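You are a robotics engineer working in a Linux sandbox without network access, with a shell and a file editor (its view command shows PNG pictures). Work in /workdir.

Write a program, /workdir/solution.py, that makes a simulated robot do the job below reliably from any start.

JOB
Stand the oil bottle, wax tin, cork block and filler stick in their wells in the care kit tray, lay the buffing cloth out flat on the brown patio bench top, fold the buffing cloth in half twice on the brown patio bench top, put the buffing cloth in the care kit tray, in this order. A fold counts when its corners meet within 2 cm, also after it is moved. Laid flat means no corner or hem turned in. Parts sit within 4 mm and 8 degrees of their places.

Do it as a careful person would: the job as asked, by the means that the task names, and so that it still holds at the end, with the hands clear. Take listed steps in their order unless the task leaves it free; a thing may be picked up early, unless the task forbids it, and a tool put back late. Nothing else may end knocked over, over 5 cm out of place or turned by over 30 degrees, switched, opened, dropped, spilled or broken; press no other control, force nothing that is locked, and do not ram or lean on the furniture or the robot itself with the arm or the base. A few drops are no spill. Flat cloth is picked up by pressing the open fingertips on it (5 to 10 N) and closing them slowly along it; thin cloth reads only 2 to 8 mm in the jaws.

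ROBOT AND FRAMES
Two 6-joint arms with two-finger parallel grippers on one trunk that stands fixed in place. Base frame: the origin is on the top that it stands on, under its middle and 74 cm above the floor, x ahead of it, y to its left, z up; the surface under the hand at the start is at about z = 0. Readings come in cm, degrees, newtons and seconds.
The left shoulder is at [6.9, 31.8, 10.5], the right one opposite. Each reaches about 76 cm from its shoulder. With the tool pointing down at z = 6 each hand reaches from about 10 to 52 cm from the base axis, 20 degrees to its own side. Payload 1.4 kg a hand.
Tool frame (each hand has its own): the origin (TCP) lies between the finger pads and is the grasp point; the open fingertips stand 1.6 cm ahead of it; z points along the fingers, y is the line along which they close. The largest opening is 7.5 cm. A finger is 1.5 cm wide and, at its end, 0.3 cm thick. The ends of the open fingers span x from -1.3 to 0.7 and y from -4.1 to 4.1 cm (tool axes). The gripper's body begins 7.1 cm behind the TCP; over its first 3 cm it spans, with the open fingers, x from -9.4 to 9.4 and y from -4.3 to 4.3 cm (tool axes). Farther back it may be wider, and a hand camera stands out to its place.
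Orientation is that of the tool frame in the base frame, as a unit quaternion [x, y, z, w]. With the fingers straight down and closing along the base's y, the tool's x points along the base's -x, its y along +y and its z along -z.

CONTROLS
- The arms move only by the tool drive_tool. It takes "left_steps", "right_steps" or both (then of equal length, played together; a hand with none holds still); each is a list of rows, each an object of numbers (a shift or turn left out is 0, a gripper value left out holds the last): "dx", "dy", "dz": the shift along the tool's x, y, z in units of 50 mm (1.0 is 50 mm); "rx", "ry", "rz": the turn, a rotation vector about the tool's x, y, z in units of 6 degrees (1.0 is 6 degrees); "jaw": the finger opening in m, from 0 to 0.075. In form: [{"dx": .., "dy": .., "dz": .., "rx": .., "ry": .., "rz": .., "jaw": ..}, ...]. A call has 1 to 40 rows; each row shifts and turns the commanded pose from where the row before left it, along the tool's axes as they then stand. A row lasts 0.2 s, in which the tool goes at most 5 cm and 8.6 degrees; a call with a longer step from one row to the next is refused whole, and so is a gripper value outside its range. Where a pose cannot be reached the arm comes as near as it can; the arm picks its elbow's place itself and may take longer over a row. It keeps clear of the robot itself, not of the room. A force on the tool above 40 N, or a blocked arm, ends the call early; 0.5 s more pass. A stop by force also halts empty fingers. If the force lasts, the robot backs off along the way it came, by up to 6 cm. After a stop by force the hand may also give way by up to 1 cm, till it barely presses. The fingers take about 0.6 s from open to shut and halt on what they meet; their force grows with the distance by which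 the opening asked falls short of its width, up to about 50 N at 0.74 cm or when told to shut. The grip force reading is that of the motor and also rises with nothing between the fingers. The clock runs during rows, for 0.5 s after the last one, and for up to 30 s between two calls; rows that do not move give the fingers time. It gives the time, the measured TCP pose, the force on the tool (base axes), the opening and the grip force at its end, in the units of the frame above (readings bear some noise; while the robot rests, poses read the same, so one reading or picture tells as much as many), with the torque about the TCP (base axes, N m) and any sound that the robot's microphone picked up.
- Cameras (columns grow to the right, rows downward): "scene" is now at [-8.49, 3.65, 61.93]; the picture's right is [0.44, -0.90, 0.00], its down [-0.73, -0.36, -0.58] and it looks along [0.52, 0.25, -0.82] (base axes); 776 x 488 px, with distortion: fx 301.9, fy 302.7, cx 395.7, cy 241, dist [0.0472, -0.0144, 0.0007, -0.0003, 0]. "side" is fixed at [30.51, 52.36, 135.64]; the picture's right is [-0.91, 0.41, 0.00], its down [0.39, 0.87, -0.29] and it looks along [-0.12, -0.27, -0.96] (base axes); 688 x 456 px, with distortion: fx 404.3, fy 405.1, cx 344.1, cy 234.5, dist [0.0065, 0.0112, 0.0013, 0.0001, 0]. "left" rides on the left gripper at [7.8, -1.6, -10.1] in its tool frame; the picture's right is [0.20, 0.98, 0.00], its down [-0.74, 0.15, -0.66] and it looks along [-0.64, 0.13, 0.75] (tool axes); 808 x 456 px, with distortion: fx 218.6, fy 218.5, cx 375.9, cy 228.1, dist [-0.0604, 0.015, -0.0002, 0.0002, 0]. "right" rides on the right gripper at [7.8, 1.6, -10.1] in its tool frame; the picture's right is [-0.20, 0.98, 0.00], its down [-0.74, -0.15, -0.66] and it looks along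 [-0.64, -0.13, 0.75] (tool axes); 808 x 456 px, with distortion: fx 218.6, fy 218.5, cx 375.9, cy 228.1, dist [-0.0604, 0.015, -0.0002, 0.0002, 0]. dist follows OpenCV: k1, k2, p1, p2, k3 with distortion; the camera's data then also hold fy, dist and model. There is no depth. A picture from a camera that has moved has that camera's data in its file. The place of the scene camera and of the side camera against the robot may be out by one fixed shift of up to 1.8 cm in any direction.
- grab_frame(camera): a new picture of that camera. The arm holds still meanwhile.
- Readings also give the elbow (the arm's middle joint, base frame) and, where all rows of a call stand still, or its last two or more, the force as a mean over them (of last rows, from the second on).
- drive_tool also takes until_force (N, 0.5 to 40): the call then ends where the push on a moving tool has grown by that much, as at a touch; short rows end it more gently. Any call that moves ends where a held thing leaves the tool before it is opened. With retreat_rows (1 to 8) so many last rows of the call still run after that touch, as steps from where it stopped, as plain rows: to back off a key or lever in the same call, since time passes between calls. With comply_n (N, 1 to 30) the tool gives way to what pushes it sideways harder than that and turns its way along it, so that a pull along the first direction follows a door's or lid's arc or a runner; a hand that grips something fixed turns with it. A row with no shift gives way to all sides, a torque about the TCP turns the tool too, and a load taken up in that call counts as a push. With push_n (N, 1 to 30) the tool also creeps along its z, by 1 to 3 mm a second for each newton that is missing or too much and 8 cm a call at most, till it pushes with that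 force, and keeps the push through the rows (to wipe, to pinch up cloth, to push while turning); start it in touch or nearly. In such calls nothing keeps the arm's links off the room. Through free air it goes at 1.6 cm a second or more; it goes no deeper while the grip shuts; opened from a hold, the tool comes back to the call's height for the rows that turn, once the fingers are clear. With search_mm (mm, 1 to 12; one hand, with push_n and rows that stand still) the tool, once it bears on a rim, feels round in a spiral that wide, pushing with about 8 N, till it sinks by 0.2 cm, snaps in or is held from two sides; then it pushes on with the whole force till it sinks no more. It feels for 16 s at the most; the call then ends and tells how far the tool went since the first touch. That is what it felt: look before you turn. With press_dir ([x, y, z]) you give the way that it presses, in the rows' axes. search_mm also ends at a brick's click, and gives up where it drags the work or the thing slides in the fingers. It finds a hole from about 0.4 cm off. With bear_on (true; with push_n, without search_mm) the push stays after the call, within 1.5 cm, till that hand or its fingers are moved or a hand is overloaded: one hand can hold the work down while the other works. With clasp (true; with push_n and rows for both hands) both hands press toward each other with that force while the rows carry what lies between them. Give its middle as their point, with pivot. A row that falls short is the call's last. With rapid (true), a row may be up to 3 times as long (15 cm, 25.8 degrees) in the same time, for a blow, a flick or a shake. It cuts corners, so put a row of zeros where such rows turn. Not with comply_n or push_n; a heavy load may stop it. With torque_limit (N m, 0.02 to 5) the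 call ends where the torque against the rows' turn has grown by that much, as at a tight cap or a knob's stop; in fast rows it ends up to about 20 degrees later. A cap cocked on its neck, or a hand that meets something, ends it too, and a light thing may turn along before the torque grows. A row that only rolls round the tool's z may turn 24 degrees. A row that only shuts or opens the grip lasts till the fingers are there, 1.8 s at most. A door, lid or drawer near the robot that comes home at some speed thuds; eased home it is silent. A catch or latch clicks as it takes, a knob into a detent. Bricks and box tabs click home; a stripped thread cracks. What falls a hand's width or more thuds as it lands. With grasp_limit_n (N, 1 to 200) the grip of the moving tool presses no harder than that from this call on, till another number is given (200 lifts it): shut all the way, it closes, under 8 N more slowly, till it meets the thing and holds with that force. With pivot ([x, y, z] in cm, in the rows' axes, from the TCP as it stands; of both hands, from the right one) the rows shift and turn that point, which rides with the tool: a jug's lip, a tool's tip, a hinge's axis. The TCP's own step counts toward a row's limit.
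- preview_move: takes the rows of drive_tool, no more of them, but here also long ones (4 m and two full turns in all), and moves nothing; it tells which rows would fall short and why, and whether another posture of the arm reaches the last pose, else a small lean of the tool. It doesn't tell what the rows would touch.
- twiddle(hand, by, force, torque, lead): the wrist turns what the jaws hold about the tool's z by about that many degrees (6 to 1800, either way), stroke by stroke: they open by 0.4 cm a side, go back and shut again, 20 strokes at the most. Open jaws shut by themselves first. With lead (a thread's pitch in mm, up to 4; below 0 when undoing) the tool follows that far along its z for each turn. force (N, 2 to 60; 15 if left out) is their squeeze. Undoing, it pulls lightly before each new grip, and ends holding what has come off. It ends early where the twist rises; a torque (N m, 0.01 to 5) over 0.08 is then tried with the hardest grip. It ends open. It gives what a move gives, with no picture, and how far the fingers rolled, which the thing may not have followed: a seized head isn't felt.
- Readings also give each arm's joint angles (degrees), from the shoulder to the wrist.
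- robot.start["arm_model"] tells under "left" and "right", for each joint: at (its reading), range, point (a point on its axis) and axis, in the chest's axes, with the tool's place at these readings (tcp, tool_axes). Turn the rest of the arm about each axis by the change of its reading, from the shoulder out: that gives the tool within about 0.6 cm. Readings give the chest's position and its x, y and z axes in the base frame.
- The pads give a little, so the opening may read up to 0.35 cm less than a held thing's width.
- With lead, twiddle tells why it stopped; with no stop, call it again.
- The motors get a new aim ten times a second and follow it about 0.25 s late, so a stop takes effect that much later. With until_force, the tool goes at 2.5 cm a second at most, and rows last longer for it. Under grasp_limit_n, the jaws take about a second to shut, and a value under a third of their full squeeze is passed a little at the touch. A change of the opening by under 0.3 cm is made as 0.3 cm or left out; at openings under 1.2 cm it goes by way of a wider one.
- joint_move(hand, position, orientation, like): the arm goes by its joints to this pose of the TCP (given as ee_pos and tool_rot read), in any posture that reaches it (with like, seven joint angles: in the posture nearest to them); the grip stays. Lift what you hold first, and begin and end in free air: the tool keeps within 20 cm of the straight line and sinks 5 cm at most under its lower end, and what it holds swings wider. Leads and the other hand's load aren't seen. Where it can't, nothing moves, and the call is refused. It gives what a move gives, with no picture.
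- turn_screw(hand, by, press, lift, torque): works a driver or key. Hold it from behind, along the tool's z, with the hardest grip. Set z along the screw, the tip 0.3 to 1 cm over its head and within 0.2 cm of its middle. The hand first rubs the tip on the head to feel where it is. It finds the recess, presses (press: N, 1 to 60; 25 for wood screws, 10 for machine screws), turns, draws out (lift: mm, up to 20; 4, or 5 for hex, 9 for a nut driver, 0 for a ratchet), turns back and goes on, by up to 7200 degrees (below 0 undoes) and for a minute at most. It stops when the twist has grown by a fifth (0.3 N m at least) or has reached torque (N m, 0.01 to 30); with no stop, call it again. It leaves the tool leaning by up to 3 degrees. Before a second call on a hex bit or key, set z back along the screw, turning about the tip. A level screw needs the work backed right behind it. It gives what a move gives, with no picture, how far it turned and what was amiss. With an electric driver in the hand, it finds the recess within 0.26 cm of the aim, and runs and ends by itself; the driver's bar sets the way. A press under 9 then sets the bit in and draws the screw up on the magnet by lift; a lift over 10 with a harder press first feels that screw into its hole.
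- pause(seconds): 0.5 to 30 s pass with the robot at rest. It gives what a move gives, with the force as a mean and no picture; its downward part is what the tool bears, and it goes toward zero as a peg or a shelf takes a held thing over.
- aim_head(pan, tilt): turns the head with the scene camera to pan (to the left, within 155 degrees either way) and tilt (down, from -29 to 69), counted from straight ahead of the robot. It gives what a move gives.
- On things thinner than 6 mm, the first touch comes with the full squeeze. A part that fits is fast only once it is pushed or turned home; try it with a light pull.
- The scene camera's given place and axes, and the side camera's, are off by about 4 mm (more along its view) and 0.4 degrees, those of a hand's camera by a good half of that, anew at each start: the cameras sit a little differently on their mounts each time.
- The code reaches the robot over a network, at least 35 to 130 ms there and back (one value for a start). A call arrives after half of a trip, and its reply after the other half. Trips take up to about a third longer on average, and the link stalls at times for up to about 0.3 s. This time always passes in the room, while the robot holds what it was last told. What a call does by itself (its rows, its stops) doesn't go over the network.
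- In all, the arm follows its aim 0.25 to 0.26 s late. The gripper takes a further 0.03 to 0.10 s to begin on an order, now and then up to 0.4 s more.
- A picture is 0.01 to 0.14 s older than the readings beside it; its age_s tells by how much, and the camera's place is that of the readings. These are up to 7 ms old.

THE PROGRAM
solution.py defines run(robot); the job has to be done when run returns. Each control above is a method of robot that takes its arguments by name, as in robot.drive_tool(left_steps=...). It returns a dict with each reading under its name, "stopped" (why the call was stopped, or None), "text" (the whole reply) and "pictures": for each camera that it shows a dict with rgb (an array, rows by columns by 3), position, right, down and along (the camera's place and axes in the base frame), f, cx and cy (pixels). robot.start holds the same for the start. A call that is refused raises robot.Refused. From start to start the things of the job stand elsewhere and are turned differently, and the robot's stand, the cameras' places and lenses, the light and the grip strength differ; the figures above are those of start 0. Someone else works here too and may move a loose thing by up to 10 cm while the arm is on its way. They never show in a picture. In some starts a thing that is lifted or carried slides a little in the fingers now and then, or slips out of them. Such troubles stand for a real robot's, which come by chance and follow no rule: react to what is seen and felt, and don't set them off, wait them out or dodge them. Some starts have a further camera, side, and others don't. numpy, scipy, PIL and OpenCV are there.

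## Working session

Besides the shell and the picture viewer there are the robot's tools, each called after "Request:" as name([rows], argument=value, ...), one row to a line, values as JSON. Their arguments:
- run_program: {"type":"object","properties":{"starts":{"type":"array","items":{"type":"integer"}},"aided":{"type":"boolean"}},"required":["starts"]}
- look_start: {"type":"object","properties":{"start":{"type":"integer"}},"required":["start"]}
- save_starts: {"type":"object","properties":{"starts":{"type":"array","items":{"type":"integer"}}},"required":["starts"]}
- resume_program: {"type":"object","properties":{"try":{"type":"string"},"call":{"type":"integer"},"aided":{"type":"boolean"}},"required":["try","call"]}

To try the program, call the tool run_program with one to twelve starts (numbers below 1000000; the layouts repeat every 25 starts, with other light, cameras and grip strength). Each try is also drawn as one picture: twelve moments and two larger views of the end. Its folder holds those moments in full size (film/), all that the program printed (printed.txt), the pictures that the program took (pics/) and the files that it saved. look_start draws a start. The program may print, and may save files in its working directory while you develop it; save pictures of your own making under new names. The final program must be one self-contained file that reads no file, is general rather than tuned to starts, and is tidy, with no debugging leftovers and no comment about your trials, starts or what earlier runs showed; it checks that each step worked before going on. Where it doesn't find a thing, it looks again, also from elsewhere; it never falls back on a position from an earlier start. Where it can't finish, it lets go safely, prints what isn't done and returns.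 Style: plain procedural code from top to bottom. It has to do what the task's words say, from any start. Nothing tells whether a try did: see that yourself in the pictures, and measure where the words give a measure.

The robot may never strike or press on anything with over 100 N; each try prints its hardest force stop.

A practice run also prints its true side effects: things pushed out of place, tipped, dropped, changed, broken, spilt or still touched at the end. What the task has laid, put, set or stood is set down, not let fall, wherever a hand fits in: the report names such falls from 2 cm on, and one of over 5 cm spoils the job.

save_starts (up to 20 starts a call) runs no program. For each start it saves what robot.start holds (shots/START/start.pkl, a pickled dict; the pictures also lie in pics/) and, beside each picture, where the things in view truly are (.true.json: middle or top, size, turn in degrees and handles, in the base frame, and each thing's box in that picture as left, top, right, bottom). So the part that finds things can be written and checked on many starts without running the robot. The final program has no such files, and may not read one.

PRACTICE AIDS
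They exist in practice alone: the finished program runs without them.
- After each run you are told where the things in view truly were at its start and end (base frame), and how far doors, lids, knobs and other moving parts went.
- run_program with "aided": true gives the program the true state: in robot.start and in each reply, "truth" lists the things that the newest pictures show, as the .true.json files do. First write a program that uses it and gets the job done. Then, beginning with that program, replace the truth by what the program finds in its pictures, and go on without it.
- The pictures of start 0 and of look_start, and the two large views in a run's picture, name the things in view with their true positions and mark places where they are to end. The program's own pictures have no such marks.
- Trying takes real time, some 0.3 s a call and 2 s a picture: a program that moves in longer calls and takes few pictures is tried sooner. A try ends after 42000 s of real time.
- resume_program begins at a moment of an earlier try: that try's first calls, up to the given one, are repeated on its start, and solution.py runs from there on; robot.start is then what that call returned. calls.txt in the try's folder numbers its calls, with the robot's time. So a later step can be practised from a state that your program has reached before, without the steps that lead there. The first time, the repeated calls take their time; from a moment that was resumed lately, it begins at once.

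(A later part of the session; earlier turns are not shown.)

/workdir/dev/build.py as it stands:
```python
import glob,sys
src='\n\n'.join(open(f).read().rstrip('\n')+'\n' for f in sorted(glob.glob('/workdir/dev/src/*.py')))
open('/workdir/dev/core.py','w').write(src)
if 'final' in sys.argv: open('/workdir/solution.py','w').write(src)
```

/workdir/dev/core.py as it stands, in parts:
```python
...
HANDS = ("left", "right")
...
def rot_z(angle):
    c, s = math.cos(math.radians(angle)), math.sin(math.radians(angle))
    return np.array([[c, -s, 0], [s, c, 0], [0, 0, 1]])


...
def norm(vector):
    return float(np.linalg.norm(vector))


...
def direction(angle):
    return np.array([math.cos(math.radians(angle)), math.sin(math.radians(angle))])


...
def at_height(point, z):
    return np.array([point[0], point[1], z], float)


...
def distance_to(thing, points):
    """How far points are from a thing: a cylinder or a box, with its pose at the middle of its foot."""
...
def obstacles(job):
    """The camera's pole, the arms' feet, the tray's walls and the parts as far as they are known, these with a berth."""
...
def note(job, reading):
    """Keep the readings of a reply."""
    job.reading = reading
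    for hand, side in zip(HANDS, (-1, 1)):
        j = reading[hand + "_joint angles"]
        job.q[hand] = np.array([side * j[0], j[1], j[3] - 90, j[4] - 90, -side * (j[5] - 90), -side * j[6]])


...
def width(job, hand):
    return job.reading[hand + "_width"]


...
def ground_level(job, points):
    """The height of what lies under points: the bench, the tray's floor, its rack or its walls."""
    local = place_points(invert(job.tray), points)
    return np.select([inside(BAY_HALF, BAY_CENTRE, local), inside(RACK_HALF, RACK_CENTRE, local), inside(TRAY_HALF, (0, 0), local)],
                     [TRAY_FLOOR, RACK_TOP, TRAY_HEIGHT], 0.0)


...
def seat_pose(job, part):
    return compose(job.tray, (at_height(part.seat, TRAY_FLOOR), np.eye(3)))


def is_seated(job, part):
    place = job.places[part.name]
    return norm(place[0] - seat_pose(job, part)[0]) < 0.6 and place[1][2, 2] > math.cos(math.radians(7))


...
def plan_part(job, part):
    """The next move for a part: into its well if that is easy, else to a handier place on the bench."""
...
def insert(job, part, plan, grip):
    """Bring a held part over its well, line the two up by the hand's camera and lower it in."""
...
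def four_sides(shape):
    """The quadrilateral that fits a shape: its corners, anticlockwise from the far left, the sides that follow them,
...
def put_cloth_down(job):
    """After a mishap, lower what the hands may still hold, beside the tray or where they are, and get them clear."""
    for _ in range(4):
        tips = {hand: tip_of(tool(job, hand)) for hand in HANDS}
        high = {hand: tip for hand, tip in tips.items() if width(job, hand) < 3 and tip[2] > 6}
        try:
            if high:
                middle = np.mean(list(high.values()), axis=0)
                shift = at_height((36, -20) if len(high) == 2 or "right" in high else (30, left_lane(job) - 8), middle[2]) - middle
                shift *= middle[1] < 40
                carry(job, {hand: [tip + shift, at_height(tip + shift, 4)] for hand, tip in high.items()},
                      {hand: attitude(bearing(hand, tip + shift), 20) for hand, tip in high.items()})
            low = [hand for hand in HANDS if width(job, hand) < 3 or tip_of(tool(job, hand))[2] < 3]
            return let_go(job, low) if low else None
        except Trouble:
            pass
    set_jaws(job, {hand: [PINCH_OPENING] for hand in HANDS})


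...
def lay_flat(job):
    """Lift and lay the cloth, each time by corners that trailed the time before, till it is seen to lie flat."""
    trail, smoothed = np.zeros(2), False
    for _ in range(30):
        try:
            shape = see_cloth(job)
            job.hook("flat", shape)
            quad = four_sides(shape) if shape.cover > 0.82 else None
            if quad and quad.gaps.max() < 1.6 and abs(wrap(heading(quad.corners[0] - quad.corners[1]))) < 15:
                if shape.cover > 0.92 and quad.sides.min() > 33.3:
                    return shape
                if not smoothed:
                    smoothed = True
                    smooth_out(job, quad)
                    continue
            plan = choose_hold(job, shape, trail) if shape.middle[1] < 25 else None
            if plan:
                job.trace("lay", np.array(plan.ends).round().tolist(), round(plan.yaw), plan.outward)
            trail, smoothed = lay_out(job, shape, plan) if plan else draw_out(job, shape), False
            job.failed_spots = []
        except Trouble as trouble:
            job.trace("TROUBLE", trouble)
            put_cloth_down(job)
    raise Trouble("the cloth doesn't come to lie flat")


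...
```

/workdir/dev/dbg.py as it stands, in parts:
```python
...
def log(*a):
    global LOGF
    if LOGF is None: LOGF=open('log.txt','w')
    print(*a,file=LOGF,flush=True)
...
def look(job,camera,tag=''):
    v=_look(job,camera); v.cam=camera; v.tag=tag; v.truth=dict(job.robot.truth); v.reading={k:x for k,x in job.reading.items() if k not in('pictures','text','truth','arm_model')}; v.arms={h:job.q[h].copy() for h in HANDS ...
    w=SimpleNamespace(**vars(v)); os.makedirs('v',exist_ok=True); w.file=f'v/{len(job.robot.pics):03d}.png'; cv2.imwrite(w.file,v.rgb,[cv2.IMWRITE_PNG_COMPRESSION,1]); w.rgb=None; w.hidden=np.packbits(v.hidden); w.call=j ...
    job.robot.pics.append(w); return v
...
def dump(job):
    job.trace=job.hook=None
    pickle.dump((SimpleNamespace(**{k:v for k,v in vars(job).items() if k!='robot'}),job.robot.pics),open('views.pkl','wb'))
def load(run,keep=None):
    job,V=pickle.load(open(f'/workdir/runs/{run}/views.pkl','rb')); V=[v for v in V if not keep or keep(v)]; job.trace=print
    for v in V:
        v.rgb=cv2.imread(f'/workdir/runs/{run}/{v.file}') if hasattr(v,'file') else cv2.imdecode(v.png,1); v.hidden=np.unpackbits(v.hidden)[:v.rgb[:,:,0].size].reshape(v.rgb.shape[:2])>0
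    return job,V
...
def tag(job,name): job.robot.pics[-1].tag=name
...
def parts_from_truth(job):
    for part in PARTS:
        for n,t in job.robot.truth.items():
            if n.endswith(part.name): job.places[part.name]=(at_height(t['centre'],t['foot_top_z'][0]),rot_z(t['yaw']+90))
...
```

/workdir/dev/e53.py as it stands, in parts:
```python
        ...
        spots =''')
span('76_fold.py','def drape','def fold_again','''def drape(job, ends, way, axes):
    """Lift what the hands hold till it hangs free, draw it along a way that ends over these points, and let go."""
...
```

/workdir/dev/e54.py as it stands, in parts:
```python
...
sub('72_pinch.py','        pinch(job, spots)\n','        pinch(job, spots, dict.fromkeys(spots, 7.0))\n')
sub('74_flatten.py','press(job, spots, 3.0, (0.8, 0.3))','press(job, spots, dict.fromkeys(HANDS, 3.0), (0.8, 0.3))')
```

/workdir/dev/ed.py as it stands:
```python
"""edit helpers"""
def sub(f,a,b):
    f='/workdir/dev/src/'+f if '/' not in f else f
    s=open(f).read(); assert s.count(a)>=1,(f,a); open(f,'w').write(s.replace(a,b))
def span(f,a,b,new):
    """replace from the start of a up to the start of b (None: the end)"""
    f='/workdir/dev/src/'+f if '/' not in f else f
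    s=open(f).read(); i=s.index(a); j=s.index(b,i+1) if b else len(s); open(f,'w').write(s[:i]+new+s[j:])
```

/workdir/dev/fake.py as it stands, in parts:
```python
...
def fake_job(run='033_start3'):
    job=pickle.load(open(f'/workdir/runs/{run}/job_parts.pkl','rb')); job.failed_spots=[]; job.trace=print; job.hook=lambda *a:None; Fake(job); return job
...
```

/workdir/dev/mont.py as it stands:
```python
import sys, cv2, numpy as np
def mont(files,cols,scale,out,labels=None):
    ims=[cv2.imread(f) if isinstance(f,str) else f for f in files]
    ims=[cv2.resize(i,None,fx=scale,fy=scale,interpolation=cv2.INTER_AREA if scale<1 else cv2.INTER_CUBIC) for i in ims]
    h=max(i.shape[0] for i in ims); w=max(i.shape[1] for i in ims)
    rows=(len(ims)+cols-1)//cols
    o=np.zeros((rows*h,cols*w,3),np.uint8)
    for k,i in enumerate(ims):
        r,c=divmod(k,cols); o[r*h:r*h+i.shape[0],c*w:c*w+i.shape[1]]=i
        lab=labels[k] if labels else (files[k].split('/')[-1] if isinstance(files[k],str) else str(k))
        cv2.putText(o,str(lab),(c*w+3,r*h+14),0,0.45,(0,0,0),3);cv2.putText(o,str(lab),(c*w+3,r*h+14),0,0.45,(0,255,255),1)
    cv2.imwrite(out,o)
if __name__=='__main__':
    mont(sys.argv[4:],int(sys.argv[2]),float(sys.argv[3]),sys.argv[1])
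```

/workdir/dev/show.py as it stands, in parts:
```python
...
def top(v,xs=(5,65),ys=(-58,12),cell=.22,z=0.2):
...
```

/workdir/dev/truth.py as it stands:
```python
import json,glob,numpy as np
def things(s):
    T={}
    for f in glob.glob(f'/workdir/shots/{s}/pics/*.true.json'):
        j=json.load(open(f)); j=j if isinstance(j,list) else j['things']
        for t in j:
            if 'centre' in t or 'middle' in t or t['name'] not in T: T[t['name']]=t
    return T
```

```bash
cd /workdir/dev; cat > t73.py <<'E'
from fake import *
from truth import things
job=fake_job(); job.errors={h:np.zeros(15) for h in HANDS}; job.failed_plans=[]; seed=int(sys.argv[1]); rng=np.random.default_rng(seed)
for s in range(25):
    job.robot.truth=T=things(s); job.places={}
    job.tray=(at_height(np.array(T['brown patio bench top']['top'][:2])+(5.5,32),0),np.eye(3)); parts_from_truth(job); out=[]
    for part in PARTS:
        if part.name not in job.places: out.append('unseen'); continue
        seq=[]
        if seed:
            p,R=job.places.pop(part.name)
            while 1:
                n=p+at_height(rng.uniform(4,10)*direction(rng.uniform(0,360)),0)
                if n[0]<job.tray[0][0]+25.5 and n[1]<job.tray[0][1]+24 and min(distance_to(t,n[None]+UP)[0] for t in obstacles(job))>max(part.size)+1.5 and ground_level(job,n)==0: break
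            job.places[part.name]=(n,R@rot_z(rng.uniform(-20,20)))
        at=job.places[part.name][0]-job.tray[0]
        for k in range(5):
            try: p=plan_part(job,part)
            except Trouble: seq.append(f'FAIL{at.round()}'); break
            job.places[part.name]=p.goal; seq.append(f'{p.hand[0]}{p.cost:.0f}')
            if is_seated(job,part): break
        job.places[part.name]=seat_pose(job,part); out.append('>'.join(seq))
    print(s,*out,end=' | ',flush=True)
E
(python3 t73.py 0 > /tmp/a0 2>&1 &  python3 t73.py 1 > /tmp/a1 2>&1; wait); cat /tmp/a0; echo; cat /tmp/a1
```

```text
0 l4 l9 l10>l4 l4 | 1 l7 r6>l8 l5 l6 | 2 l5 l10 l6>l4 l4 | 3 l5 l10 l8 l8 | 4 r7 l9 l5 l4 | 5 l4 l9 r7>l4 l7 | 6 l4 l9 r3>l4 l4 | 7 l4 r5>l8 l8 l4 | 8 l5 l11 l13>l5 l5 | 9 l6 l9 r3>l4 l6 | 10 l4 r8>l8 l8>l4 l6 | 11 l5 l11 l7>l5 l9 | 12 l7 r3>l9 l5>l4 l6 | 13 l5 l9>l8 l8 l4 | 14 l5 r3>l8 l8 l5 | 15 l5 l10 r5>l4 l8 | 16 l6 r7>l8 l4 l5 | 17 l7 r3>l8 l7 l6 | 18 l4 r7>l7 l7 l5 | 19 l5 r7>l8 l13>l4 l6 | 20 l5 l10 l7 l5 | 21 l4 l11 l6>l4 l4 | 22 l5 l9 l5 l11 | 23 l7 r3>l8 r13>l4 l5 | 24 l6 l11 l5>l4 l4 | 
0 l5 r3>l8 l11 l4 | 1 l5 l10 l5 l5 | 2 l5 l7 l7>l4 l5 | 3 l4 l9 r5>l4 l9 | 4 r7 l9 l4 l5 | 5 l5 r3>l8 r9>l4 l6 | 6 l4 l9 r3>l4 l4 | 7 l4 r8>l8 l16>l4 l5 | 8 l4 l11 l11 l5 | 9 l4 l11 r3>l4 l5 | 10 l5 l10>l8 l5 l5 | 11 l4 r7>l9 l6 l5 | 12 r5 r3>l9 r12>l4 l10 | 13 l5 l8>l7 r5>l4 l5 | 14 l4 l11 l8 l5 | 15 l5 l9 r5>l4 l11 | 16 l6 r6>l8 l4 l5 | 17 l9 l10 l4 l9 | 18 l4 l11 FAIL[25. -9.  0.] l6 | 19 l4 l11 r20>l4 l5 | 20 l7 l7>l7 l4 l5 | 21 l4 l8>l7 l15>l4 l5 | 22 l5 r5>l8 l5 l7 | 23 l5 r4>l8 l11 l5 | 24 l5 l9 l11 l4 | 
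```

```bash
cd /workdir/dev; cat >> dbg.py <<'E'
def hooks(job):
    job.trace=log; count=itertools.count()
    def hook(name,shape=None):
        if shape is None: look(job,'scene')
        t=job.robot.truth['buffing cloth']; C=np.array(t['own_corners']); D=np.sort(np.linalg.norm(C[:,None]-C,axis=-1)[np.triu_indices(4,1)]).round(1); k=next(count)
        s=f"@{k} {name} call {job.robot.calls} t {job.reading['time']:.0f} open {t['lies_open']}"+('' if 'buffing cloth' in job.robot.seen else ' STALE')
        if shape is not None:
            s+=f' cover {shape.cover:.2f}'
            if name!='flat' or shape.cover>.75: q=four_sides(shape); s+=f' sides {q.sides.round(1)} gaps {q.gaps.round(1)}'
            pickle.dump(SimpleNamespace(**{k:v for k,v in vars(job).items() if k not in('robot','reading','trace','hook')}),open(f'job_{job.robot.calls}.pkl','wb'))
        if name!='flat': s+=f' pairs {D} w {[width(job,h) for h in HANDS]}'
        log(s); log('   C',C.tolist()); [v for v in job.robot.pics if v.cam=='scene'][-1].tag=f"{name}{k} {t['lies_open']}"
    job.hook=hook
def resume(robot,box,run,call):
    job=pickle.load(open(f'/workdir/runs/{run}/job_{call}.pkl','rb')); job.robot=robot; note(job,robot.start); box.append(job); hooks(job); return job
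E
cat > x_all.py <<'E'
import sys; sys.path.insert(0,'/workdir/dev')
from dbg import *
@guarded
def run(robot,box):
    B=core.begin
    def begin(r): job=B(r); box.append(job); hooks(job); return job
    core.begin=begin; core.print=log
    S=core.stand_in_well
    def stand(job,part): S(job,part); log('DONE',part.name,job.reading['time'],robot.calls)
    core.stand_in_well=stand
    core.run(robot); log('END',box[0].reading['time'],robot.calls)
E
python3 - <<'E'
import sys; sys.path.insert(0,'/workdir/dev')
from ed import *
sub('74_flatten.py','for _ in range(30):','for _ in range(14):')
sub('76_fold.py','''    for _ in range(4):
        shape = lay_flat''','''    for _ in range(1):
        shape = lay_flat''')
E
python3 build.py; cp x_all.py ../solution.py; python3 -m pyflakes core.py 2>&1 | head
```

```text
python3.13: No module named pyflakes
```

Request:
run_program(starts=[125,126,127,128,129,130,131,132,133,134,135,136], aided=true)

```text
start 125: the program ran to its end; ended at 508 s after 281 calls; force stops 0; side effects: none; picture: runs/115_start125/film.png
truly, at the start (base frame, cm): worktop oil bottle middle [53.2, 29.5, 5.2], turned -67.0 degrees; wax tin middle [45.4, -4.7, 1.9], turned -56.0 degrees; cork block middle [54.7, 11.2, 1.9], turned -75.0 degrees; filler stick middle [42.1, 34.7, 3.4], turned 131.0 degrees; buffing cloth middle [10.1, 65.9, 2.1], its own corners [[22.6, 69.8, 0.1], [10.0, 71.5, 0.1], [-2.6, 70.9, 0.1], [6.6, 54.9, 0.1]], 23% lying open; brown patio bench top top [27.0, -15.0, 0.0], turned -90.0 degrees; care kit tray top [28.6, 17.0, 0.6], turned -90.0 degrees
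truly, at the end (base frame, cm): worktop oil bottle middle [44.6, 8.3, 5.8], turned -102.0 degrees; wax tin middle [44.5, 14.8, 2.5], turned -68.0 degrees; cork block middle [44.6, 22.0, 2.5], turned 90.0 degrees; filler stick middle [44.6, 26.6, 4.0], turned 119.0 degrees; buffing cloth middle [33.1, -19.2, 0.3], its own corners [[40.5, -37.2, 0.1], [41.5, -2.1, 0.5], [41.8, -1.6, 1.0], [41.9, -36.9, 0.2]], 51% lying open; brown patio bench top top [27.0, -15.0, 0.0], turned -90.0 degrees; care kit tray top [28.5, 16.9, 0.6], turned -90.0 degrees; care kit carton middle [4.5, -61.0, 5.5], turned 96.0 degrees

start 126: the program ran to its end; ended at 666 s after 355 calls; force stops 0; side effects: none; picture: runs/115_start126/film.png
truly, at the start (base frame, cm): worktop oil bottle middle [59.1, 11.1, 5.2], turned -168.0 degrees; wax tin middle [54.7, -4.2, 1.9], turned 46.0 degrees; cork block middle [46.4, 34.6, 1.9], turned -96.0 degrees; filler stick middle [58.2, 31.2, 3.4], turned 170.0 degrees; buffing cloth middle [6.2, 59.4, 2.0], its own corners [[18.7, 62.2, 0.4], [6.0, 64.0, 0.1], [-6.5, 63.4, 0.1], [1.7, 49.3, 0.1]], 21% lying open; brown patio bench top top [27.0, -15.0, 0.0], turned -90.0 degrees; care kit tray top [28.6, 17.0, 0.6], turned -90.0 degrees; care kit tray middle [32.5, 17.0, 1.8], turned 90.0 degrees
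truly, at the end (base frame, cm): worktop oil bottle middle [44.7, 8.1, 5.8], turned 168.0 degrees; wax tin middle [44.5, 14.8, 2.5], turned 82.0 degrees; filler stick middle [44.8, 26.8, 4.0], turned 146.0 degrees; buffing cloth middle [35.1, -19.0, 0.5], its own corners [[22.8, -32.5, 0.6], [23.1, -33.1, 0.1], [53.7, -16.9, 0.1], [53.1, -18.2, 0.1]], 45% lying open; brown patio bench top top [27.0, -15.0, 0.0], turned -90.0 degrees; care kit tray top [28.5, 17.0, 0.6], turned -90.0 degrees; care kit tray middle [32.5, 17.0, 1.8], turned 90.0 degrees

start 127: the program ran to its end; ended at 769 s after 424 calls; force stops 0; side effects: none; picture: runs/115_start127/film.png
truly, at the start (base frame, cm): worktop oil bottle middle [55.1, 28.2, 5.2], turned -165.0 degrees; wax tin middle [38.1, -0.2, 1.9], turned 90.0 degrees; cork block middle [55.9, 15.9, 1.9], turned -34.0 degrees; filler stick middle [47.9, 39.7, 3.4], turned 169.0 degrees; buffing cloth middle [3.6, 62.9, 2.3], its own corners [[15.2, 65.5, 0.2], [3.1, 68.2, 0.1], [-8.2, 65.7, -0.8], [-0.4, 55.2, 0.1]], 18% lying open; brown patio bench top top [27.0, -15.0, 0.0], turned -90.0 degrees; care kit tray top [28.6, 17.0, 0.6], turned -90.0 degrees
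truly, at the end (base frame, cm): worktop oil bottle middle [44.7, 8.1, 5.8], turned 149.0 degrees; wax tin middle [44.9, 14.6, 2.5], turned 99.0 degrees; cork block middle [44.7, 22.0, 2.5], turned -90.0 degrees; filler stick middle [44.7, 26.8, 4.0], turned 157.0 degrees; buffing cloth middle [33.3, -18.6, 0.6], its own corners [[51.3, -18.7, 0.1], [23.5, -33.5, 0.7], [24.4, -32.3, 0.1], [50.5, -14.5, 0.1]], 46% lying open; brown patio bench top top [27.0, -15.0, 0.0], turned -90.0 degrees; care kit tray top [28.5, 17.0, 0.6], turned -90.0 degrees; care kit tray middle [32.5, 17.0, 1.8], turned 90.0 degrees

start 128: the program ran to its end; ended at 545 s after 308 calls; force stops 0; side effects: none; picture: runs/115_start128/film.png
truly, at the start (base frame, cm): worktop oil bottle middle [55.5, 34.7, 5.2], turned 19.0 degrees; wax tin middle [54.6, 17.0, 1.9], turned 84.0 degrees; cork block middle [43.9, -9.1, 1.9], turned 10.0 degrees; filler stick middle [51.9, 7.6, 3.4], turned 30.0 degrees; buffing cloth middle [12.0, 70.8, 2.0], its own corners [[25.5, 74.9, 0.3], [13.2, 75.7, 0.1], [1.7, 78.3, 0.1], [7.1, 63.5, 0.3]], 24% lying open; brown patio bench top top [27.0, -10.0, 0.0], turned -90.0 degrees; care kit tray top [28.6, 22.0, 0.6], turned -90.0 degrees; care kit tray middle [32.5, 22.0, 1.8], turned 90.0 degrees; care kit carton middle [4.5, -56.0, 5.5], turned 96.0 degrees
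truly, at the end (base frame, cm): worktop oil bottle middle [44.6, 13.2, 5.8], turned -28.0 degrees; wax tin middle [44.8, 19.7, 2.5], turned 83.0 degrees; cork block middle [44.6, 27.0, 2.5], turned 90.0 degrees; filler stick middle [44.7, 31.8, 4.0], turned 30.0 degrees; buffing cloth middle [34.8, -19.5, 0.4], its own corners [[53.3, -16.5, 0.4], [53.4, -16.4, 0.2], [23.8, -34.3, 0.1], [24.5, -32.0, 2.3]], 45% lying open; brown patio bench top top [27.0, -10.0, 0.0], turned -90.0 degrees; care kit tray top [28.5, 22.0, 0.6], turned -90.0 degrees; care kit tray middle [32.5, 22.0, 1.8], turned 90.0 degrees

start 129: the program ran to its end; ended at 626 s after 324 calls; force stops 0; side effects: none; picture: runs/115_start129/film.png
truly, at the start (base frame, cm): worktop oil bottle middle [46.5, -9.8, 5.2], turned 160.0 degrees; wax tin middle [53.8, 25.9, 1.9], turned -67.0 degrees; cork block middle [53.7, 37.6, 1.9], turned -82.0 degrees; filler stick middle [37.2, 40.2, 3.4], turned 32.0 degrees; buffing cloth middle [5.6, 63.0, 1.8], its own corners [[18.3, 65.6, 0.3], [6.0, 67.8, 0.1], [-6.3, 68.9, 0.1], [0.5, 50.2, 0.1]], 23% lying open; brown patio bench top top [27.0, -15.0, 0.0], turned -90.0 degrees; care kit tray top [28.6, 17.0, 0.6], turned -90.0 degrees; care kit tray middle [32.5, 17.0, 1.8], turned 90.0 degrees
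truly, at the end (base frame, cm): worktop oil bottle middle [44.7, 8.1, 5.8], turned -177.0 degrees; wax tin middle [44.9, 14.6, 2.5], turned -115.0 degrees; cork block middle [44.7, 22.1, 2.5], turned -91.0 degrees; filler stick middle [44.7, 26.9, 4.0], turned 20.0 degrees; buffing cloth middle [32.1, -20.3, 0.4], its own corners [[50.5, -15.1, 0.1], [49.3, -12.5, 0.1], [24.2, -36.8, 0.1], [23.7, -37.5, 0.4]], 48% lying open; brown patio bench top top [27.0, -15.0, 0.0], turned -90.0 degrees; care kit tray top [28.6, 17.0, 0.6], turned -90.0 degrees; care kit tray middle [32.5, 17.0, 1.8], turned 90.0 degrees

start 130: the program ran to its end; ended at 550 s after 307 calls; force stops 0; side effects: none; picture: runs/115_start130/film.png
truly, at the start (base frame, cm): worktop oil bottle middle [50.2, 34.7, 5.2], turned 119.0 degrees; wax tin middle [39.8, -10.5, 1.9], turned -20.0 degrees; cork block middle [54.2, 0.0, 1.9], turned 137.0 degrees; filler stick middle [59.3, 22.9, 3.4], turned 0.0 degrees; buffing cloth middle [9.4, 66.1, 2.1], its own corners [[22.5, 68.5, 0.4], [10.2, 70.7, 0.1], [-3.1, 69.0, 0.1], [5.3, 56.1, 0.1]], 20% lying open; brown patio bench top top [27.0, -15.0, 0.0], turned -90.0 degrees; care kit tray top [28.6, 17.0, 0.6], turned -90.0 degrees; care kit tray middle [32.5, 17.0, 1.8], turned 90.0 degrees
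truly, at the end (base frame, cm): worktop oil bottle middle [44.7, 8.1, 5.8], turned 55.0 degrees; wax tin middle [44.5, 14.8, 2.5], turned -19.0 degrees; cork block middle [44.6, 21.9, 2.5], turned -90.0 degrees; filler stick middle [44.7, 26.8, 4.0], turned -13.0 degrees; buffing cloth middle [32.5, -18.7, 0.3], its own corners [[41.2, -37.0, 0.1], [42.6, -2.1, 0.1], [39.2, -0.2, 0.7], [40.7, -35.3, 0.1]], 53% lying open; brown patio bench top top [27.0, -15.0, 0.0], turned -90.0 degrees; care kit tray top [28.6, 17.0, 0.6], turned -90.0 degrees; care kit carton middle [4.5, -61.0, 5.5], turned 96.0 degrees

start 131: the program ran to its end; ended at 993 s after 483 calls; force stops 1, the hardest at 46 N; side effects: none; picture: runs/115_start131/film.png
truly, at the start (base frame, cm): worktop oil bottle middle [33.8, 31.9, 5.2], turned 75.0 degrees; wax tin middle [50.3, 11.6, 1.9], turned 68.0 degrees; cork block middle [42.0, -11.5, 1.9], turned 112.0 degrees; filler stick middle [48.8, 24.8, 3.4], turned 80.0 degrees; buffing cloth middle [7.4, 60.4, 2.1], its own corners [[20.1, 64.6, 0.2], [7.4, 65.3, 0.1], [-5.5, 65.3, 0.1], [2.8, 50.8, 0.1]], 21% lying open; brown patio bench top top [22.0, -20.0, 0.0], turned -90.0 degrees; care kit tray top [23.6, 12.0, 0.6], turned -90.0 degrees; care kit tray middle [27.5, 12.0, 1.8], turned 90.0 degrees
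truly, at the end (base frame, cm): worktop oil bottle middle [39.6, 3.1, 5.8], turned 29.0 degrees; wax tin middle [39.8, 9.6, 2.5], turned 44.0 degrees; cork block middle [39.6, 17.0, 2.5], turned -90.0 degrees; filler stick middle [39.7, 21.8, 4.0], turned 1.0 degrees; buffing cloth middle [31.4, -24.0, 0.4], its own corners [[46.3, -42.4, 0.1], [45.9, -9.8, 0.1], [18.9, -5.9, 0.1], [20.1, -40.8, 0.7]], 76% lying open; brown patio bench top top [22.0, -20.0, 0.0], turned -90.0 degrees; care kit tray top [23.6, 12.0, 0.6], turned -90.0 degrees; care kit tray middle [27.5, 12.0, 1.8], turned 90.0 degrees; care kit carton middle [-0.5, -66.0, 5.5], turned 96.0 degrees

start 132: the program ran to its end; ended at 998 s after 505 calls; force stops 0; side effects: none; picture: runs/115_start132/film.png
truly, at the start (base frame, cm): worktop oil bottle middle [53.2, 27.9, 5.2], turned 9.0 degrees; wax tin middle [52.4, -5.6, 1.9], turned 126.0 degrees; cork block middle [53.3, 14.3, 1.9], turned -157.0 degrees; filler stick middle [44.9, 38.1, 3.4], turned -67.0 degrees; buffing cloth middle [13.4, 66.2, 1.8], its own corners [[26.0, 69.8, 0.3], [13.4, 71.7, 0.1], [-0.5, 70.2, 0.1], [9.1, 59.8, 0.4]], 25% lying open; brown patio bench top top [27.0, -15.0, 0.0], turned -90.0 degrees; care kit tray top [28.6, 17.0, 0.6], turned -90.0 degrees
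truly, at the end (base frame, cm): worktop oil bottle middle [44.6, 8.2, 5.8], turned -27.0 degrees; wax tin middle [44.5, 14.7, 2.5], turned -91.0 degrees; cork block middle [44.6, 22.1, 2.5], turned -90.0 degrees; filler stick middle [44.7, 26.7, 4.0], turned -79.0 degrees; buffing cloth middle [31.1, -18.6, 0.4], its own corners [[45.9, -37.3, 0.5], [20.5, -31.7, 0.1], [20.3, -5.5, 0.1], [47.5, -2.4, 0.2]], 77% lying open; brown patio bench top top [27.0, -15.0, 0.0], turned -90.0 degrees; care kit tray top [28.5, 17.0, 0.6], turned -90.0 degrees; care kit tray middle [32.5, 17.0, 1.8], turned 90.0 degrees; care kit carton middle [4.5, -61.0, 5.5], turned 96.0 degrees

start 133: the program ran to its end; ended at 1082 s after 536 calls; force stops 0; side effects: none; picture: runs/115_start133/film.png
truly, at the start (base frame, cm): worktop oil bottle middle [42.6, 29.3, 5.2], turned 31.0 degrees; wax tin middle [42.1, -13.8, 1.9], turned 126.0 degrees; cork block middle [50.9, 5.6, 1.9], turned 99.0 degrees; filler stick middle [49.2, 17.9, 3.4], turned 178.0 degrees; buffing cloth middle [1.6, 58.6, 2.2], its own corners [[14.3, 62.4, 0.4], [2.4, 64.9, 0.1], [-9.1, 63.7, 0.1], [-3.6, 49.6, 0.1]], 21% lying open; brown patio bench top top [22.0, -20.0, 0.0], turned -90.0 degrees; care kit tray top [23.6, 12.0, 0.6], turned -90.0 degrees; care kit tray middle [27.5, 12.0, 1.8], turned 90.0 degrees
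truly, at the end (base frame, cm): worktop oil bottle middle [39.7, 3.3, 5.8], turned -81.0 degrees; wax tin middle [39.8, 9.8, 2.5], turned 123.0 degrees; cork block middle [39.6, 17.1, 2.5], turned -90.0 degrees; filler stick middle [39.6, 21.9, 4.0], turned -170.0 degrees; buffing cloth middle [35.5, -22.8, 0.4], its own corners [[17.4, -38.7, 0.1], [22.1, -5.4, 0.1], [48.0, -8.7, 1.2], [50.6, -40.4, 1.1]], 80% lying open; brown patio bench top top [22.0, -20.0, 0.0], turned -90.0 degrees; care kit tray top [23.6, 12.0, 0.6], turned -90.0 degrees; care kit tray middle [27.5, 12.0, 1.8], turned 90.0 degrees

start 134: the program ran to its end; ended at 813 s after 408 calls; force stops 0; side effects: none; picture: runs/115_start134/film.png
truly, at the start (base frame, cm): worktop oil bottle middle [54.4, 25.4, 5.2], turned -25.0 degrees; wax tin middle [54.9, 18.1, 1.9], turned 95.0 degrees; cork block middle [43.8, -7.7, 1.9], turned 152.0 degrees; filler stick middle [58.6, 31.2, 3.4], turned -152.0 degrees; buffing cloth middle [13.7, 60.1, 1.9], its own corners [[26.6, 63.6, 0.1], [14.1, 66.2, 0.1], [3.9, 66.8, 0.1], [7.7, 51.4, 0.2]], 22% lying open; brown patio bench top top [27.0, -15.0, 0.0], turned -90.0 degrees; care kit tray top [28.6, 17.0, 0.6], turned -90.0 degrees; care kit tray middle [32.5, 17.0, 1.8], turned 90.0 degrees
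truly, at the end (base frame, cm): worktop oil bottle middle [44.6, 8.2, 5.8], turned -37.0 degrees; wax tin middle [44.6, 15.0, 2.5], turned 59.0 degrees; cork block middle [44.8, 22.1, 2.5], turned -90.0 degrees; filler stick middle [44.6, 26.9, 4.0], turned -176.0 degrees; buffing cloth middle [32.8, -19.4, 0.3], its own corners [[38.2, -0.5, 0.1], [40.0, -4.5, 1.5], [42.4, -37.4, 0.6], [41.3, -35.8, 0.1]], 52% lying open; brown patio bench top top [27.0, -15.0, 0.0], turned -90.0 degrees; care kit tray top [28.5, 17.0, 0.6], turned -90.0 degrees; care kit carton middle [4.5, -61.0, 5.5], turned 96.0 degrees

start 135: the program ran to its end; ended at 830 s after 403 calls; force stops 0; side effects: none; picture: runs/115_start135/film.png
truly, at the start (base frame, cm): worktop oil bottle middle [50.5, 35.7, 5.2], turned 106.0 degrees; wax tin middle [56.0, -1.6, 1.9], turned 92.0 degrees; cork block middle [55.9, 16.3, 1.9], turned -67.0 degrees; filler stick middle [42.9, -7.3, 3.4], turned -99.0 degrees; buffing cloth middle [4.4, 58.5, 1.7], its own corners [[16.8, 63.7, 0.2], [4.3, 64.1, 0.1], [-8.8, 61.3, 0.0], [1.4, 50.6, 0.1]], 25% lying open; brown patio bench top top [27.0, -15.0, 0.0], turned -90.0 degrees; care kit tray top [28.6, 17.0, 0.6], turned -90.0 degrees; care kit tray middle [32.5, 17.0, 1.8], turned 90.0 degrees
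truly, at the end (base frame, cm): worktop oil bottle middle [44.6, 8.3, 5.8], turned 47.0 degrees; wax tin middle [44.8, 14.6, 2.5], turned -117.0 degrees; cork block middle [44.8, 22.0, 2.5], turned -90.0 degrees; filler stick middle [44.8, 26.9, 4.0], turned -64.0 degrees; buffing cloth middle [31.8, -18.8, 0.3], its own corners [[39.7, -35.4, 0.1], [41.0, -36.7, 0.1], [41.3, -1.4, 0.3], [38.4, -0.6, 0.1]], 52% lying open; brown patio bench top top [27.0, -15.0, 0.0], turned -90.0 degrees; care kit tray top [28.6, 17.0, 0.6], turned -90.0 degrees; care kit carton middle [4.5, -61.0, 5.5], turned 96.0 degrees

start 136: the program ran to its end; ended at 955 s after 470 calls; force stops 0; side effects: none; picture: runs/115_start136/film.png
truly, at the start (base frame, cm): worktop oil bottle middle [55.0, 28.2, 5.2], turned 93.0 degrees; wax tin middle [56.5, 5.5, 1.9], turned 107.0 degrees; cork block middle [54.4, 16.1, 1.9], turned -52.0 degrees; filler stick middle [42.1, -14.8, 3.4], turned 15.0 degrees; buffing cloth middle [14.3, 58.5, 2.0], its own corners [[25.8, 61.0, 0.5], [13.6, 63.1, 0.1], [2.3, 62.5, 0.1], [9.6, 49.5, 0.1]], 21% lying open; brown patio bench top top [27.0, -20.0, 0.0], turned -90.0 degrees; care kit tray top [28.6, 12.0, 0.6], turned -90.0 degrees; care kit tray middle [32.5, 12.0, 1.8], turned 90.0 degrees
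truly, at the end (base frame, cm): worktop oil bottle middle [44.6, 3.1, 5.8], turned 46.0 degrees; wax tin middle [44.5, 9.7, 2.5], turned 130.0 degrees; cork block middle [44.6, 17.1, 2.5], turned 90.0 degrees; filler stick middle [44.8, 21.8, 4.0], turned 13.0 degrees; buffing cloth middle [32.5, -49.6, 1.2], its own corners [[25.3, -53.3, 0.1], [50.9, -54.7, 0.1], [33.2, -65.7, 0.2], [31.8, -41.6, 0.1]], 38% lying open; brown patio bench top top [27.0, -20.0, 0.0], turned -90.0 degrees; care kit tray top [28.5, 12.0, 0.6], turned -90.0 degrees; care kit tray middle [32.5, 12.0, 1.8], turned 90.0 degrees
```

```bash
cd /workdir; cat > dev/sum.sh <<'E'
#!/bin/bash
for f in /workdir/runs/$1*/log.txt; do echo "== $(dirname $f | sed 's/.*\///') parts $(grep DONE $f | tail -1 | cut -d' ' -f4-) : $(grep '^@.* flat' $f | sed 's/.*open \([0-9.]*\).*/\1/' | tr '\n' ' ')"; grep -e '^@' $f | grep -B1 -e ' hang ' | head -1 | cut -c1-150;  grep -e '^@' -e TROUBLE -e FAILED -e Error -e Stopped -e balance $f | grep -v '^@.* flat' | uniq -c | sed 's/^ *1 //' | cut -c1-190; done
E
bash dev/sum.sh 115
```

```text
== 115_start125 parts 261.9 171 : 0.23 0.39 0.97 0.76 0.97 
@4 flat call 261 t 465 open 0.97 cover 1.01 sides [34.4 35.2 34.8 35. ] gaps [0.4 0.5 0.4 0.4]
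  balance left -15.0 15.8
  balance right -16.2 15.5
@5 hang call 276 t 494 open 0.12 pairs [ 0.8  0.9 34.9 35.  35.2 35.4] w [0.24, 0.28]
@6 fold call 281 t 508 open 0.51 cover 0.49 sides [15.5 35.7 18.  35.3] gaps [0.1 0.3 0.6 0.8] pairs [ 0.8  1.4 34.8 35.1 35.3 35.6] w [4.03, 3.99]
TROUBLE the fold has come out askew
Stopped: the fold has come out askew. Not done: lay out and fold the cloth; put the cloth in the tray.
== 115_start126 parts 263.3 174 : 0.21 0.27 0.37 0.82 0.93 0.96 
@5 flat call 285 t 520 open 0.96 cover 0.98 sides [33.7 35.1 34.8 34.6] gaps [0.5 0.7 0.4 0.8]
  balance left -16.0 14.0
  balance right -16.1 16.0
@6 hang call 300 t 546 open 0.11 pairs [ 0.7  2.  34.4 34.9 34.9 35.4] w [0.22, 0.22]
@7 fold call 305 t 560 open 0.51 cover 0.51 sides [17.2 35.9 17.7 35.3] gaps [1.1 0.4 0.4 0.2] pairs [ 0.9  1.5 34.3 34.8 35.3 35.8] w [4.0, 4.0]
@8 fold call 311 t 583 open 0.51 cover 0.50 sides [36.1 17.9 35.2 16.5] gaps [0.8 0.5 0.4 1. ] pairs [ 0.7  1.5 34.3 34.7 35.4 35.8] w [0.0, 0.0]
  balance left -15.6 0.7
  balance left -14.0 -0.4
TROUBLE the fingers don't get hold of the cloth's middle
Stopped: the fingers don't get hold of the cloth's middle. Not done: lay out and fold the cloth; put the cloth in the tray.
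== 115_start127 parts 267.2 179 : 0.18 0.23 0.38 0.8 0.79 0.93 0.97 
@6 flat call 315 t 556 open 0.97 cover 0.97 sides [34.1 34.4 33.7 34.7] gaps [0.3 0.5 0.2 0.1]
  balance left -15.4 14.0
  balance right -15.6 15.7
@7 hang call 330 t 580 open 0.11 pairs [ 2.9  3.8 33.5 34.8 35.1 36.5] w [0.2, 0.2]
@8 fold call 335 t 594 open 0.53 cover 0.51 sides [18.9 35.3 16.4 36.7] gaps [2.  1.  1.7 0.3] pairs [ 2.   4.2 33.3 34.8 35.  36.7] w [4.0, 4.0]
@9 fold call 341 t 616 open 0.53 cover 0.51 sides [35.8 16.8 35.5 18. ] gaps [0.9 0.5 0.4 1.5] pairs [ 1.8  4.1 33.2 34.6 34.8 36.4] w [0.0, 0.0]
  balance left -10.2 4.3
  balance left -8.0 4.3
  balance left -5.3 5.1
TROUBLE the fingers don't get hold of the cloth's middle
Stopped: the fingers don't get hold of the cloth's middle. Not done: lay out and fold the cloth; put the cloth in the tray.
== 115_start128 parts 223.6 151 : 0.24 0.32 0.37 0.95 
@3 flat call 235 t 399 open 0.95 cover 0.97 sides [34.5 35.  34.1 34.2] gaps [0.8 0.3 0.7 0.5]
  balance left -16.4 15.8
  balance right -16.1 15.4
@4 hang call 250 t 425 open 0.11 pairs [ 1.4  3.4 33.8 34.3 34.6 35.2] w [0.22, 0.22]
@5 fold call 255 t 438 open 0.51 cover 0.51 sides [18.1 35.6 17.1 34.9] gaps [0.7 0.4 0.2 0.6] pairs [ 0.2  3.1 33.6 33.7 34.9 35. ] w [4.02, 4.02]
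@6 fold call 261 t 461 open 0.51 cover 0.51 sides [36.2 17.3 35.3 17.2] gaps [0.6 0.4 0.6 0.7] pairs [ 0.2  3.2 33.9 33.9 35.1 35.2] w [0.0, 0.0]
  balance left -6.8 3.7
  balance left -7.9 4.8
  balance left -15.8 2.9
TROUBLE the fingers don't get hold of the cloth's middle
Stopped: the fingers don't get hold of the cloth's middle. Not done: lay out and fold the cloth; put the cloth in the tray.
== 115_start129 parts 230.1 154 : 0.23 0.23 0.26 0.54 0.93 
@4 flat call 250 t 446 open 0.93 cover 0.96 sides [34.3 34.3 33.4 34.7] gaps [0.6 0.8 0.1 0.3]
TROUBLE stopped in row 5 (left hand): the held thing left the tool; the commanded pose is now the measured one
  balance left -15.2 13.9
  balance right -15.6 15.7
@5 hang call 265 t 477 open 0.13 pairs [ 1.9  3.8 33.7 34.5 35.  35.9] w [0.2, 0.23]
@6 fold call 270 t 490 open 0.51 cover 0.53 sides [18.7 35.3 17.4 35.8] gaps [1.3 0.6 0.  1. ] pairs [ 1.1  2.8 34.  35.  35.1 36.2] w [4.0, 4.03]
@7 fold call 276 t 513 open 0.52 cover 0.52 sides [35.9 17.3 35.4 18.4] gaps [0.6 0.1 0.8 1.1] pairs [ 1.1  2.8 34.1 35.2 35.3 36.4] w [0.0, 0.0]
  balance left -19.7 8.3
  balance left -19.0 11.2
  balance left -18.5 12.2
  balance left -14.6 18.2
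TROUBLE the fingers don't get hold of the cloth's middle
Stopped: the fingers don't get hold of the cloth's middle. Not done: lay out and fold the cloth; put the cloth in the tray.
== 115_start130 parts 268.7 174 : 0.2 0.26 0.45 0.72 0.94 0.98 
@5 flat call 287 t 512 open 0.98 cover 1.00 sides [34.8 35.1 34.5 35. ] gaps [0.6 0.2 0.1 0.8]
  balance left -14.3 15.4
  balance right -15.6 15.5
@6 hang call 302 t 536 open 0.12 pairs [ 2.4  2.7 32.4 33.2 34.9 35.7] w [0.21, 0.21]
@7 fold call 307 t 550 open 0.53 cover 0.51 sides [20.1 36.3 15.4 36.2] gaps [1.9 2.7 0.2 0.3] pairs [ 1.8  3.9 33.3 34.9 35.1 36.9] w [4.0, 4.0]
TROUBLE the fold has come out askew
Stopped: the fold has come out askew. Not done: lay out and fold the cloth; put the cloth in the tray.
== 115_start131 parts 291.1 179 : 0.21 0.26 0.41 0.51 0.45 0.24 0.17 0.16 0.16 0.2 0.24 0.49 0.75 0.68 
TROUBLE the cork block isn't where it was
TROUBLE stopped in row 3 (left hand): the force on the tool passed its limit at 46 N (the readings are from after the stop); the commanded pose is now the measured one
TROUBLE right hand out of reach, approached as far as the arm can: row 3 (row 3: the arm would meet the robot's body; short by 0.4 cm and 0.0 degrees)
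Stopped: the cloth doesn't come to lie flat. Not done: lay out and fold the cloth; put the cloth in the tray.
== 115_start132 parts 327.3 207 : 0.25 0.28 0.4 0.37 0.5 0.5 0.81 0.89 0.71 0.92 0.75 0.91 0.77 0.94 
TROUBLE stopped in row 6 (right hand): the held thing left the tool; the commanded pose is now the measured one
TROUBLE left hand out of reach, approached as far as the arm can: row 35 (row 35: the arm would meet the other arm; short by 2.1 cm and 1.0 degrees)
Stopped: the cloth doesn't come to lie flat. Not done: lay out and fold the cloth; put the cloth in the tray.
== 115_start133 parts 282.9 179 : 0.21 0.26 0.35 0.3 0.34 0.31 0.36 0.34 0.4 0.38 0.49 0.57 0.67 0.74 
Stopped: the cloth doesn't come to lie flat. Not done: lay out and fold the cloth; put the cloth in the tray.
== 115_start134 parts 270.0 174 : 0.22 0.26 0.3 0.38 0.92 0.96 0.78 0.94 0.74 0.95 
@9 flat call 388 t 766 open 0.95 cover 0.97 sides [34.  34.8 34.3 34.6] gaps [1.  0.8 0.2 0.2]
  balance left -14.6 15.4
  balance right -15.6 14.6
@10 hang call 403 t 800 open 0.11 pairs [ 2.9  4.7 31.9 33.4 35.4 37.1] w [0.27, 0.23]
@11 fold call 408 t 813 open 0.52 cover 0.52 sides [18.4 35.7 16.5 36.2] gaps [2.7 0.2 0.  0.1] pairs [ 2.   4.6 31.4 33.  35.4 37.1] w [3.99, 4.03]
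TROUBLE the fold has come out askew
Stopped: the fold has come out askew. Not done: lay out and fold the cloth; put the cloth in the tray.
== 115_start135 parts 328.4 195 : 0.25 0.36 0.16 0.35 0.74 0.73 0.93 0.8 0.78 0.95 
@9 flat call 383 t 786 open 0.95 cover 0.99 sides [34.1 36.  34.4 34.3] gaps [0.1 0.7 0.9 0.5]
TROUBLE stopped in row 2 (right hand): the held thing left the tool; the commanded pose is now the measured one
TROUBLE left hand out of reach, approached as far as the arm can: row 1 (row 1: the arm can't take that pose from this posture; short by 0.0 cm and 6.0 degrees)
  balance left -14.4 15.7
  balance right -16.2 15.8
@10 hang call 398 t 816 open 0.09 pairs [ 2.1  2.6 33.8 34.6 35.4 36.2] w [0.27, 0.27]
@11 fold call 403 t 830 open 0.52 cover 0.54 sides [19.5 36.1 16.7 35.9] gaps [1.  0.5 0.9 0.6] pairs [ 1.8  3.  34.  34.8 35.3 36.2] w [3.96, 3.96]
TROUBLE the fold has come out askew
Stopped: the fold has come out askew. Not done: lay out and fold the cloth; put the cloth in the tray.
== 115_start136 parts 321.9 194 : 0.21 0.24 0.47 0.65 0.64 0.66 0.6 0.64 0.61 0.67 0.71 0.71 0.71 0.71 
TROUBLE left hand out of reach, approached as far as the arm can: row 24 (row 24: the arm would meet the other arm; short by 0.8 cm and 0.0 degrees)
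TROUBLE right hand out of reach, approached as far as the arm can: row 25 (row 25: the arm would meet the other arm; short by 1.2 cm and 2.0 degrees)
TROUBLE right hand out of reach, approached as far as the arm can: row 25 (row 25: the arm would meet the other arm; short by 2.5 cm and 4.0 degrees)
Stopped: the cloth doesn't come to lie flat. Not done: lay out and fold the cloth; put the cloth in the tray.
```

```bash
cd /workdir/dev; cat > t74.py <<'E'
from show import *
ims=[];lab=[]
for d in sorted(glob.glob(f'/workdir/runs/{sys.argv[1]}*')):
    run=d.split('/')[-1]; job,V=load(run,lambda v:v.tag); k=[i for i,v in enumerate(V) if v.tag.startswith('hang')]
    if not k: continue
    for v in (V[k[0]-1],V[k[0]+1]): ims.append(top(v,(10,58),(-46,4),.165)); lab.append(run[9:]+' '+v.tag)
    C=[np.array(v.truth['buffing cloth']['own_corners']) for v in V[k[0]-1:k[0]+2]]; o=[int(np.argmax(C[0][:,:2]@w)) for w in ((1,1),(-1,1),(1,-1),(-1,-1))]
    print(run,'FL NL FR NR',o,'z',C[0][o,2],*[f'L {(c[o[1]]-c[o[0]]).round(1)} R {(c[o[3]]-c[o[2]]).round(1)}' for c in C[1:]])
mont(ims,4,1,'/workdir/dev/m1.png',lab)
E
python3 t74.py 115
```

```text
115_start125 FL NL FR NR [2, 1, 3, 0] z [0.9 0.1 0.1 0.1] L [-0.6 -0.4 -0.3] R [-0.8 -0.2 -0.3] L [-0.3 -0.5 -0.5] R [-1.4 -0.3 -0.1]
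115_start126 FL NL FR NR [3, 2, 0, 1] z [0.1 0.1 0.5 0.2] L [-0.2  0.5 -0.4] R [-1.7  0.4 -0.9] L [-1.1  1.   0. ] R [ 0.4  0.5 -0.6]
115_start127 FL NL FR NR [0, 3, 1, 2] z [0.2 0.3 0.7 0.3] L [-2.1  1.4  2.8] R [-2.3  1.6 -0.7] L [-3.8  1.8  0. ] R [-1.   1.6 -0.5]
115_start128 FL NL FR NR [0, 1, 3, 2] z [0.1 0.1 2.2 0.1] L [-1.1 -0.6 -0.6] R [-2.8 -1.  -1.7] L [-0.2 -0.1 -0.1] R [ 1.7 -1.4 -2.2]
115_start129 FL NL FR NR [0, 1, 3, 2] z [0.1 0.1 0.2 0.1] L [-0.9  0.8  1.5] R [-3.5  1.2 -0.9] L [-2.6  1.   0. ] R [-0.1  1.1 -0.3]
115_start130 FL NL FR NR [1, 2, 0, 3] z [0.1 0.1 0.1 0.1] L [0.5 0.8 2.2] R [ 0.8  2.5 -0.8] L [-3.4  1.9  0.6] R [-0.5  1.7  0. ]
115_start134 FL NL FR NR [1, 0, 2, 3] z [1.4 0.1 0.7 0.3] L [-2.9  3.5 -1.1] R [-2.4  1.5 -0.8] L [-1.8  4.  -1.4] R [-1.1  1.6 -0.5]
115_start135 FL NL FR NR [2, 3, 1, 0] z [0.1 0.1 0.1 0.7] L [0.2 0.8 2.5] R [-1.4  1.5 -0.3] L [-2.9  0.8 -0.2] R [-1.3  1.3  0. ]
```

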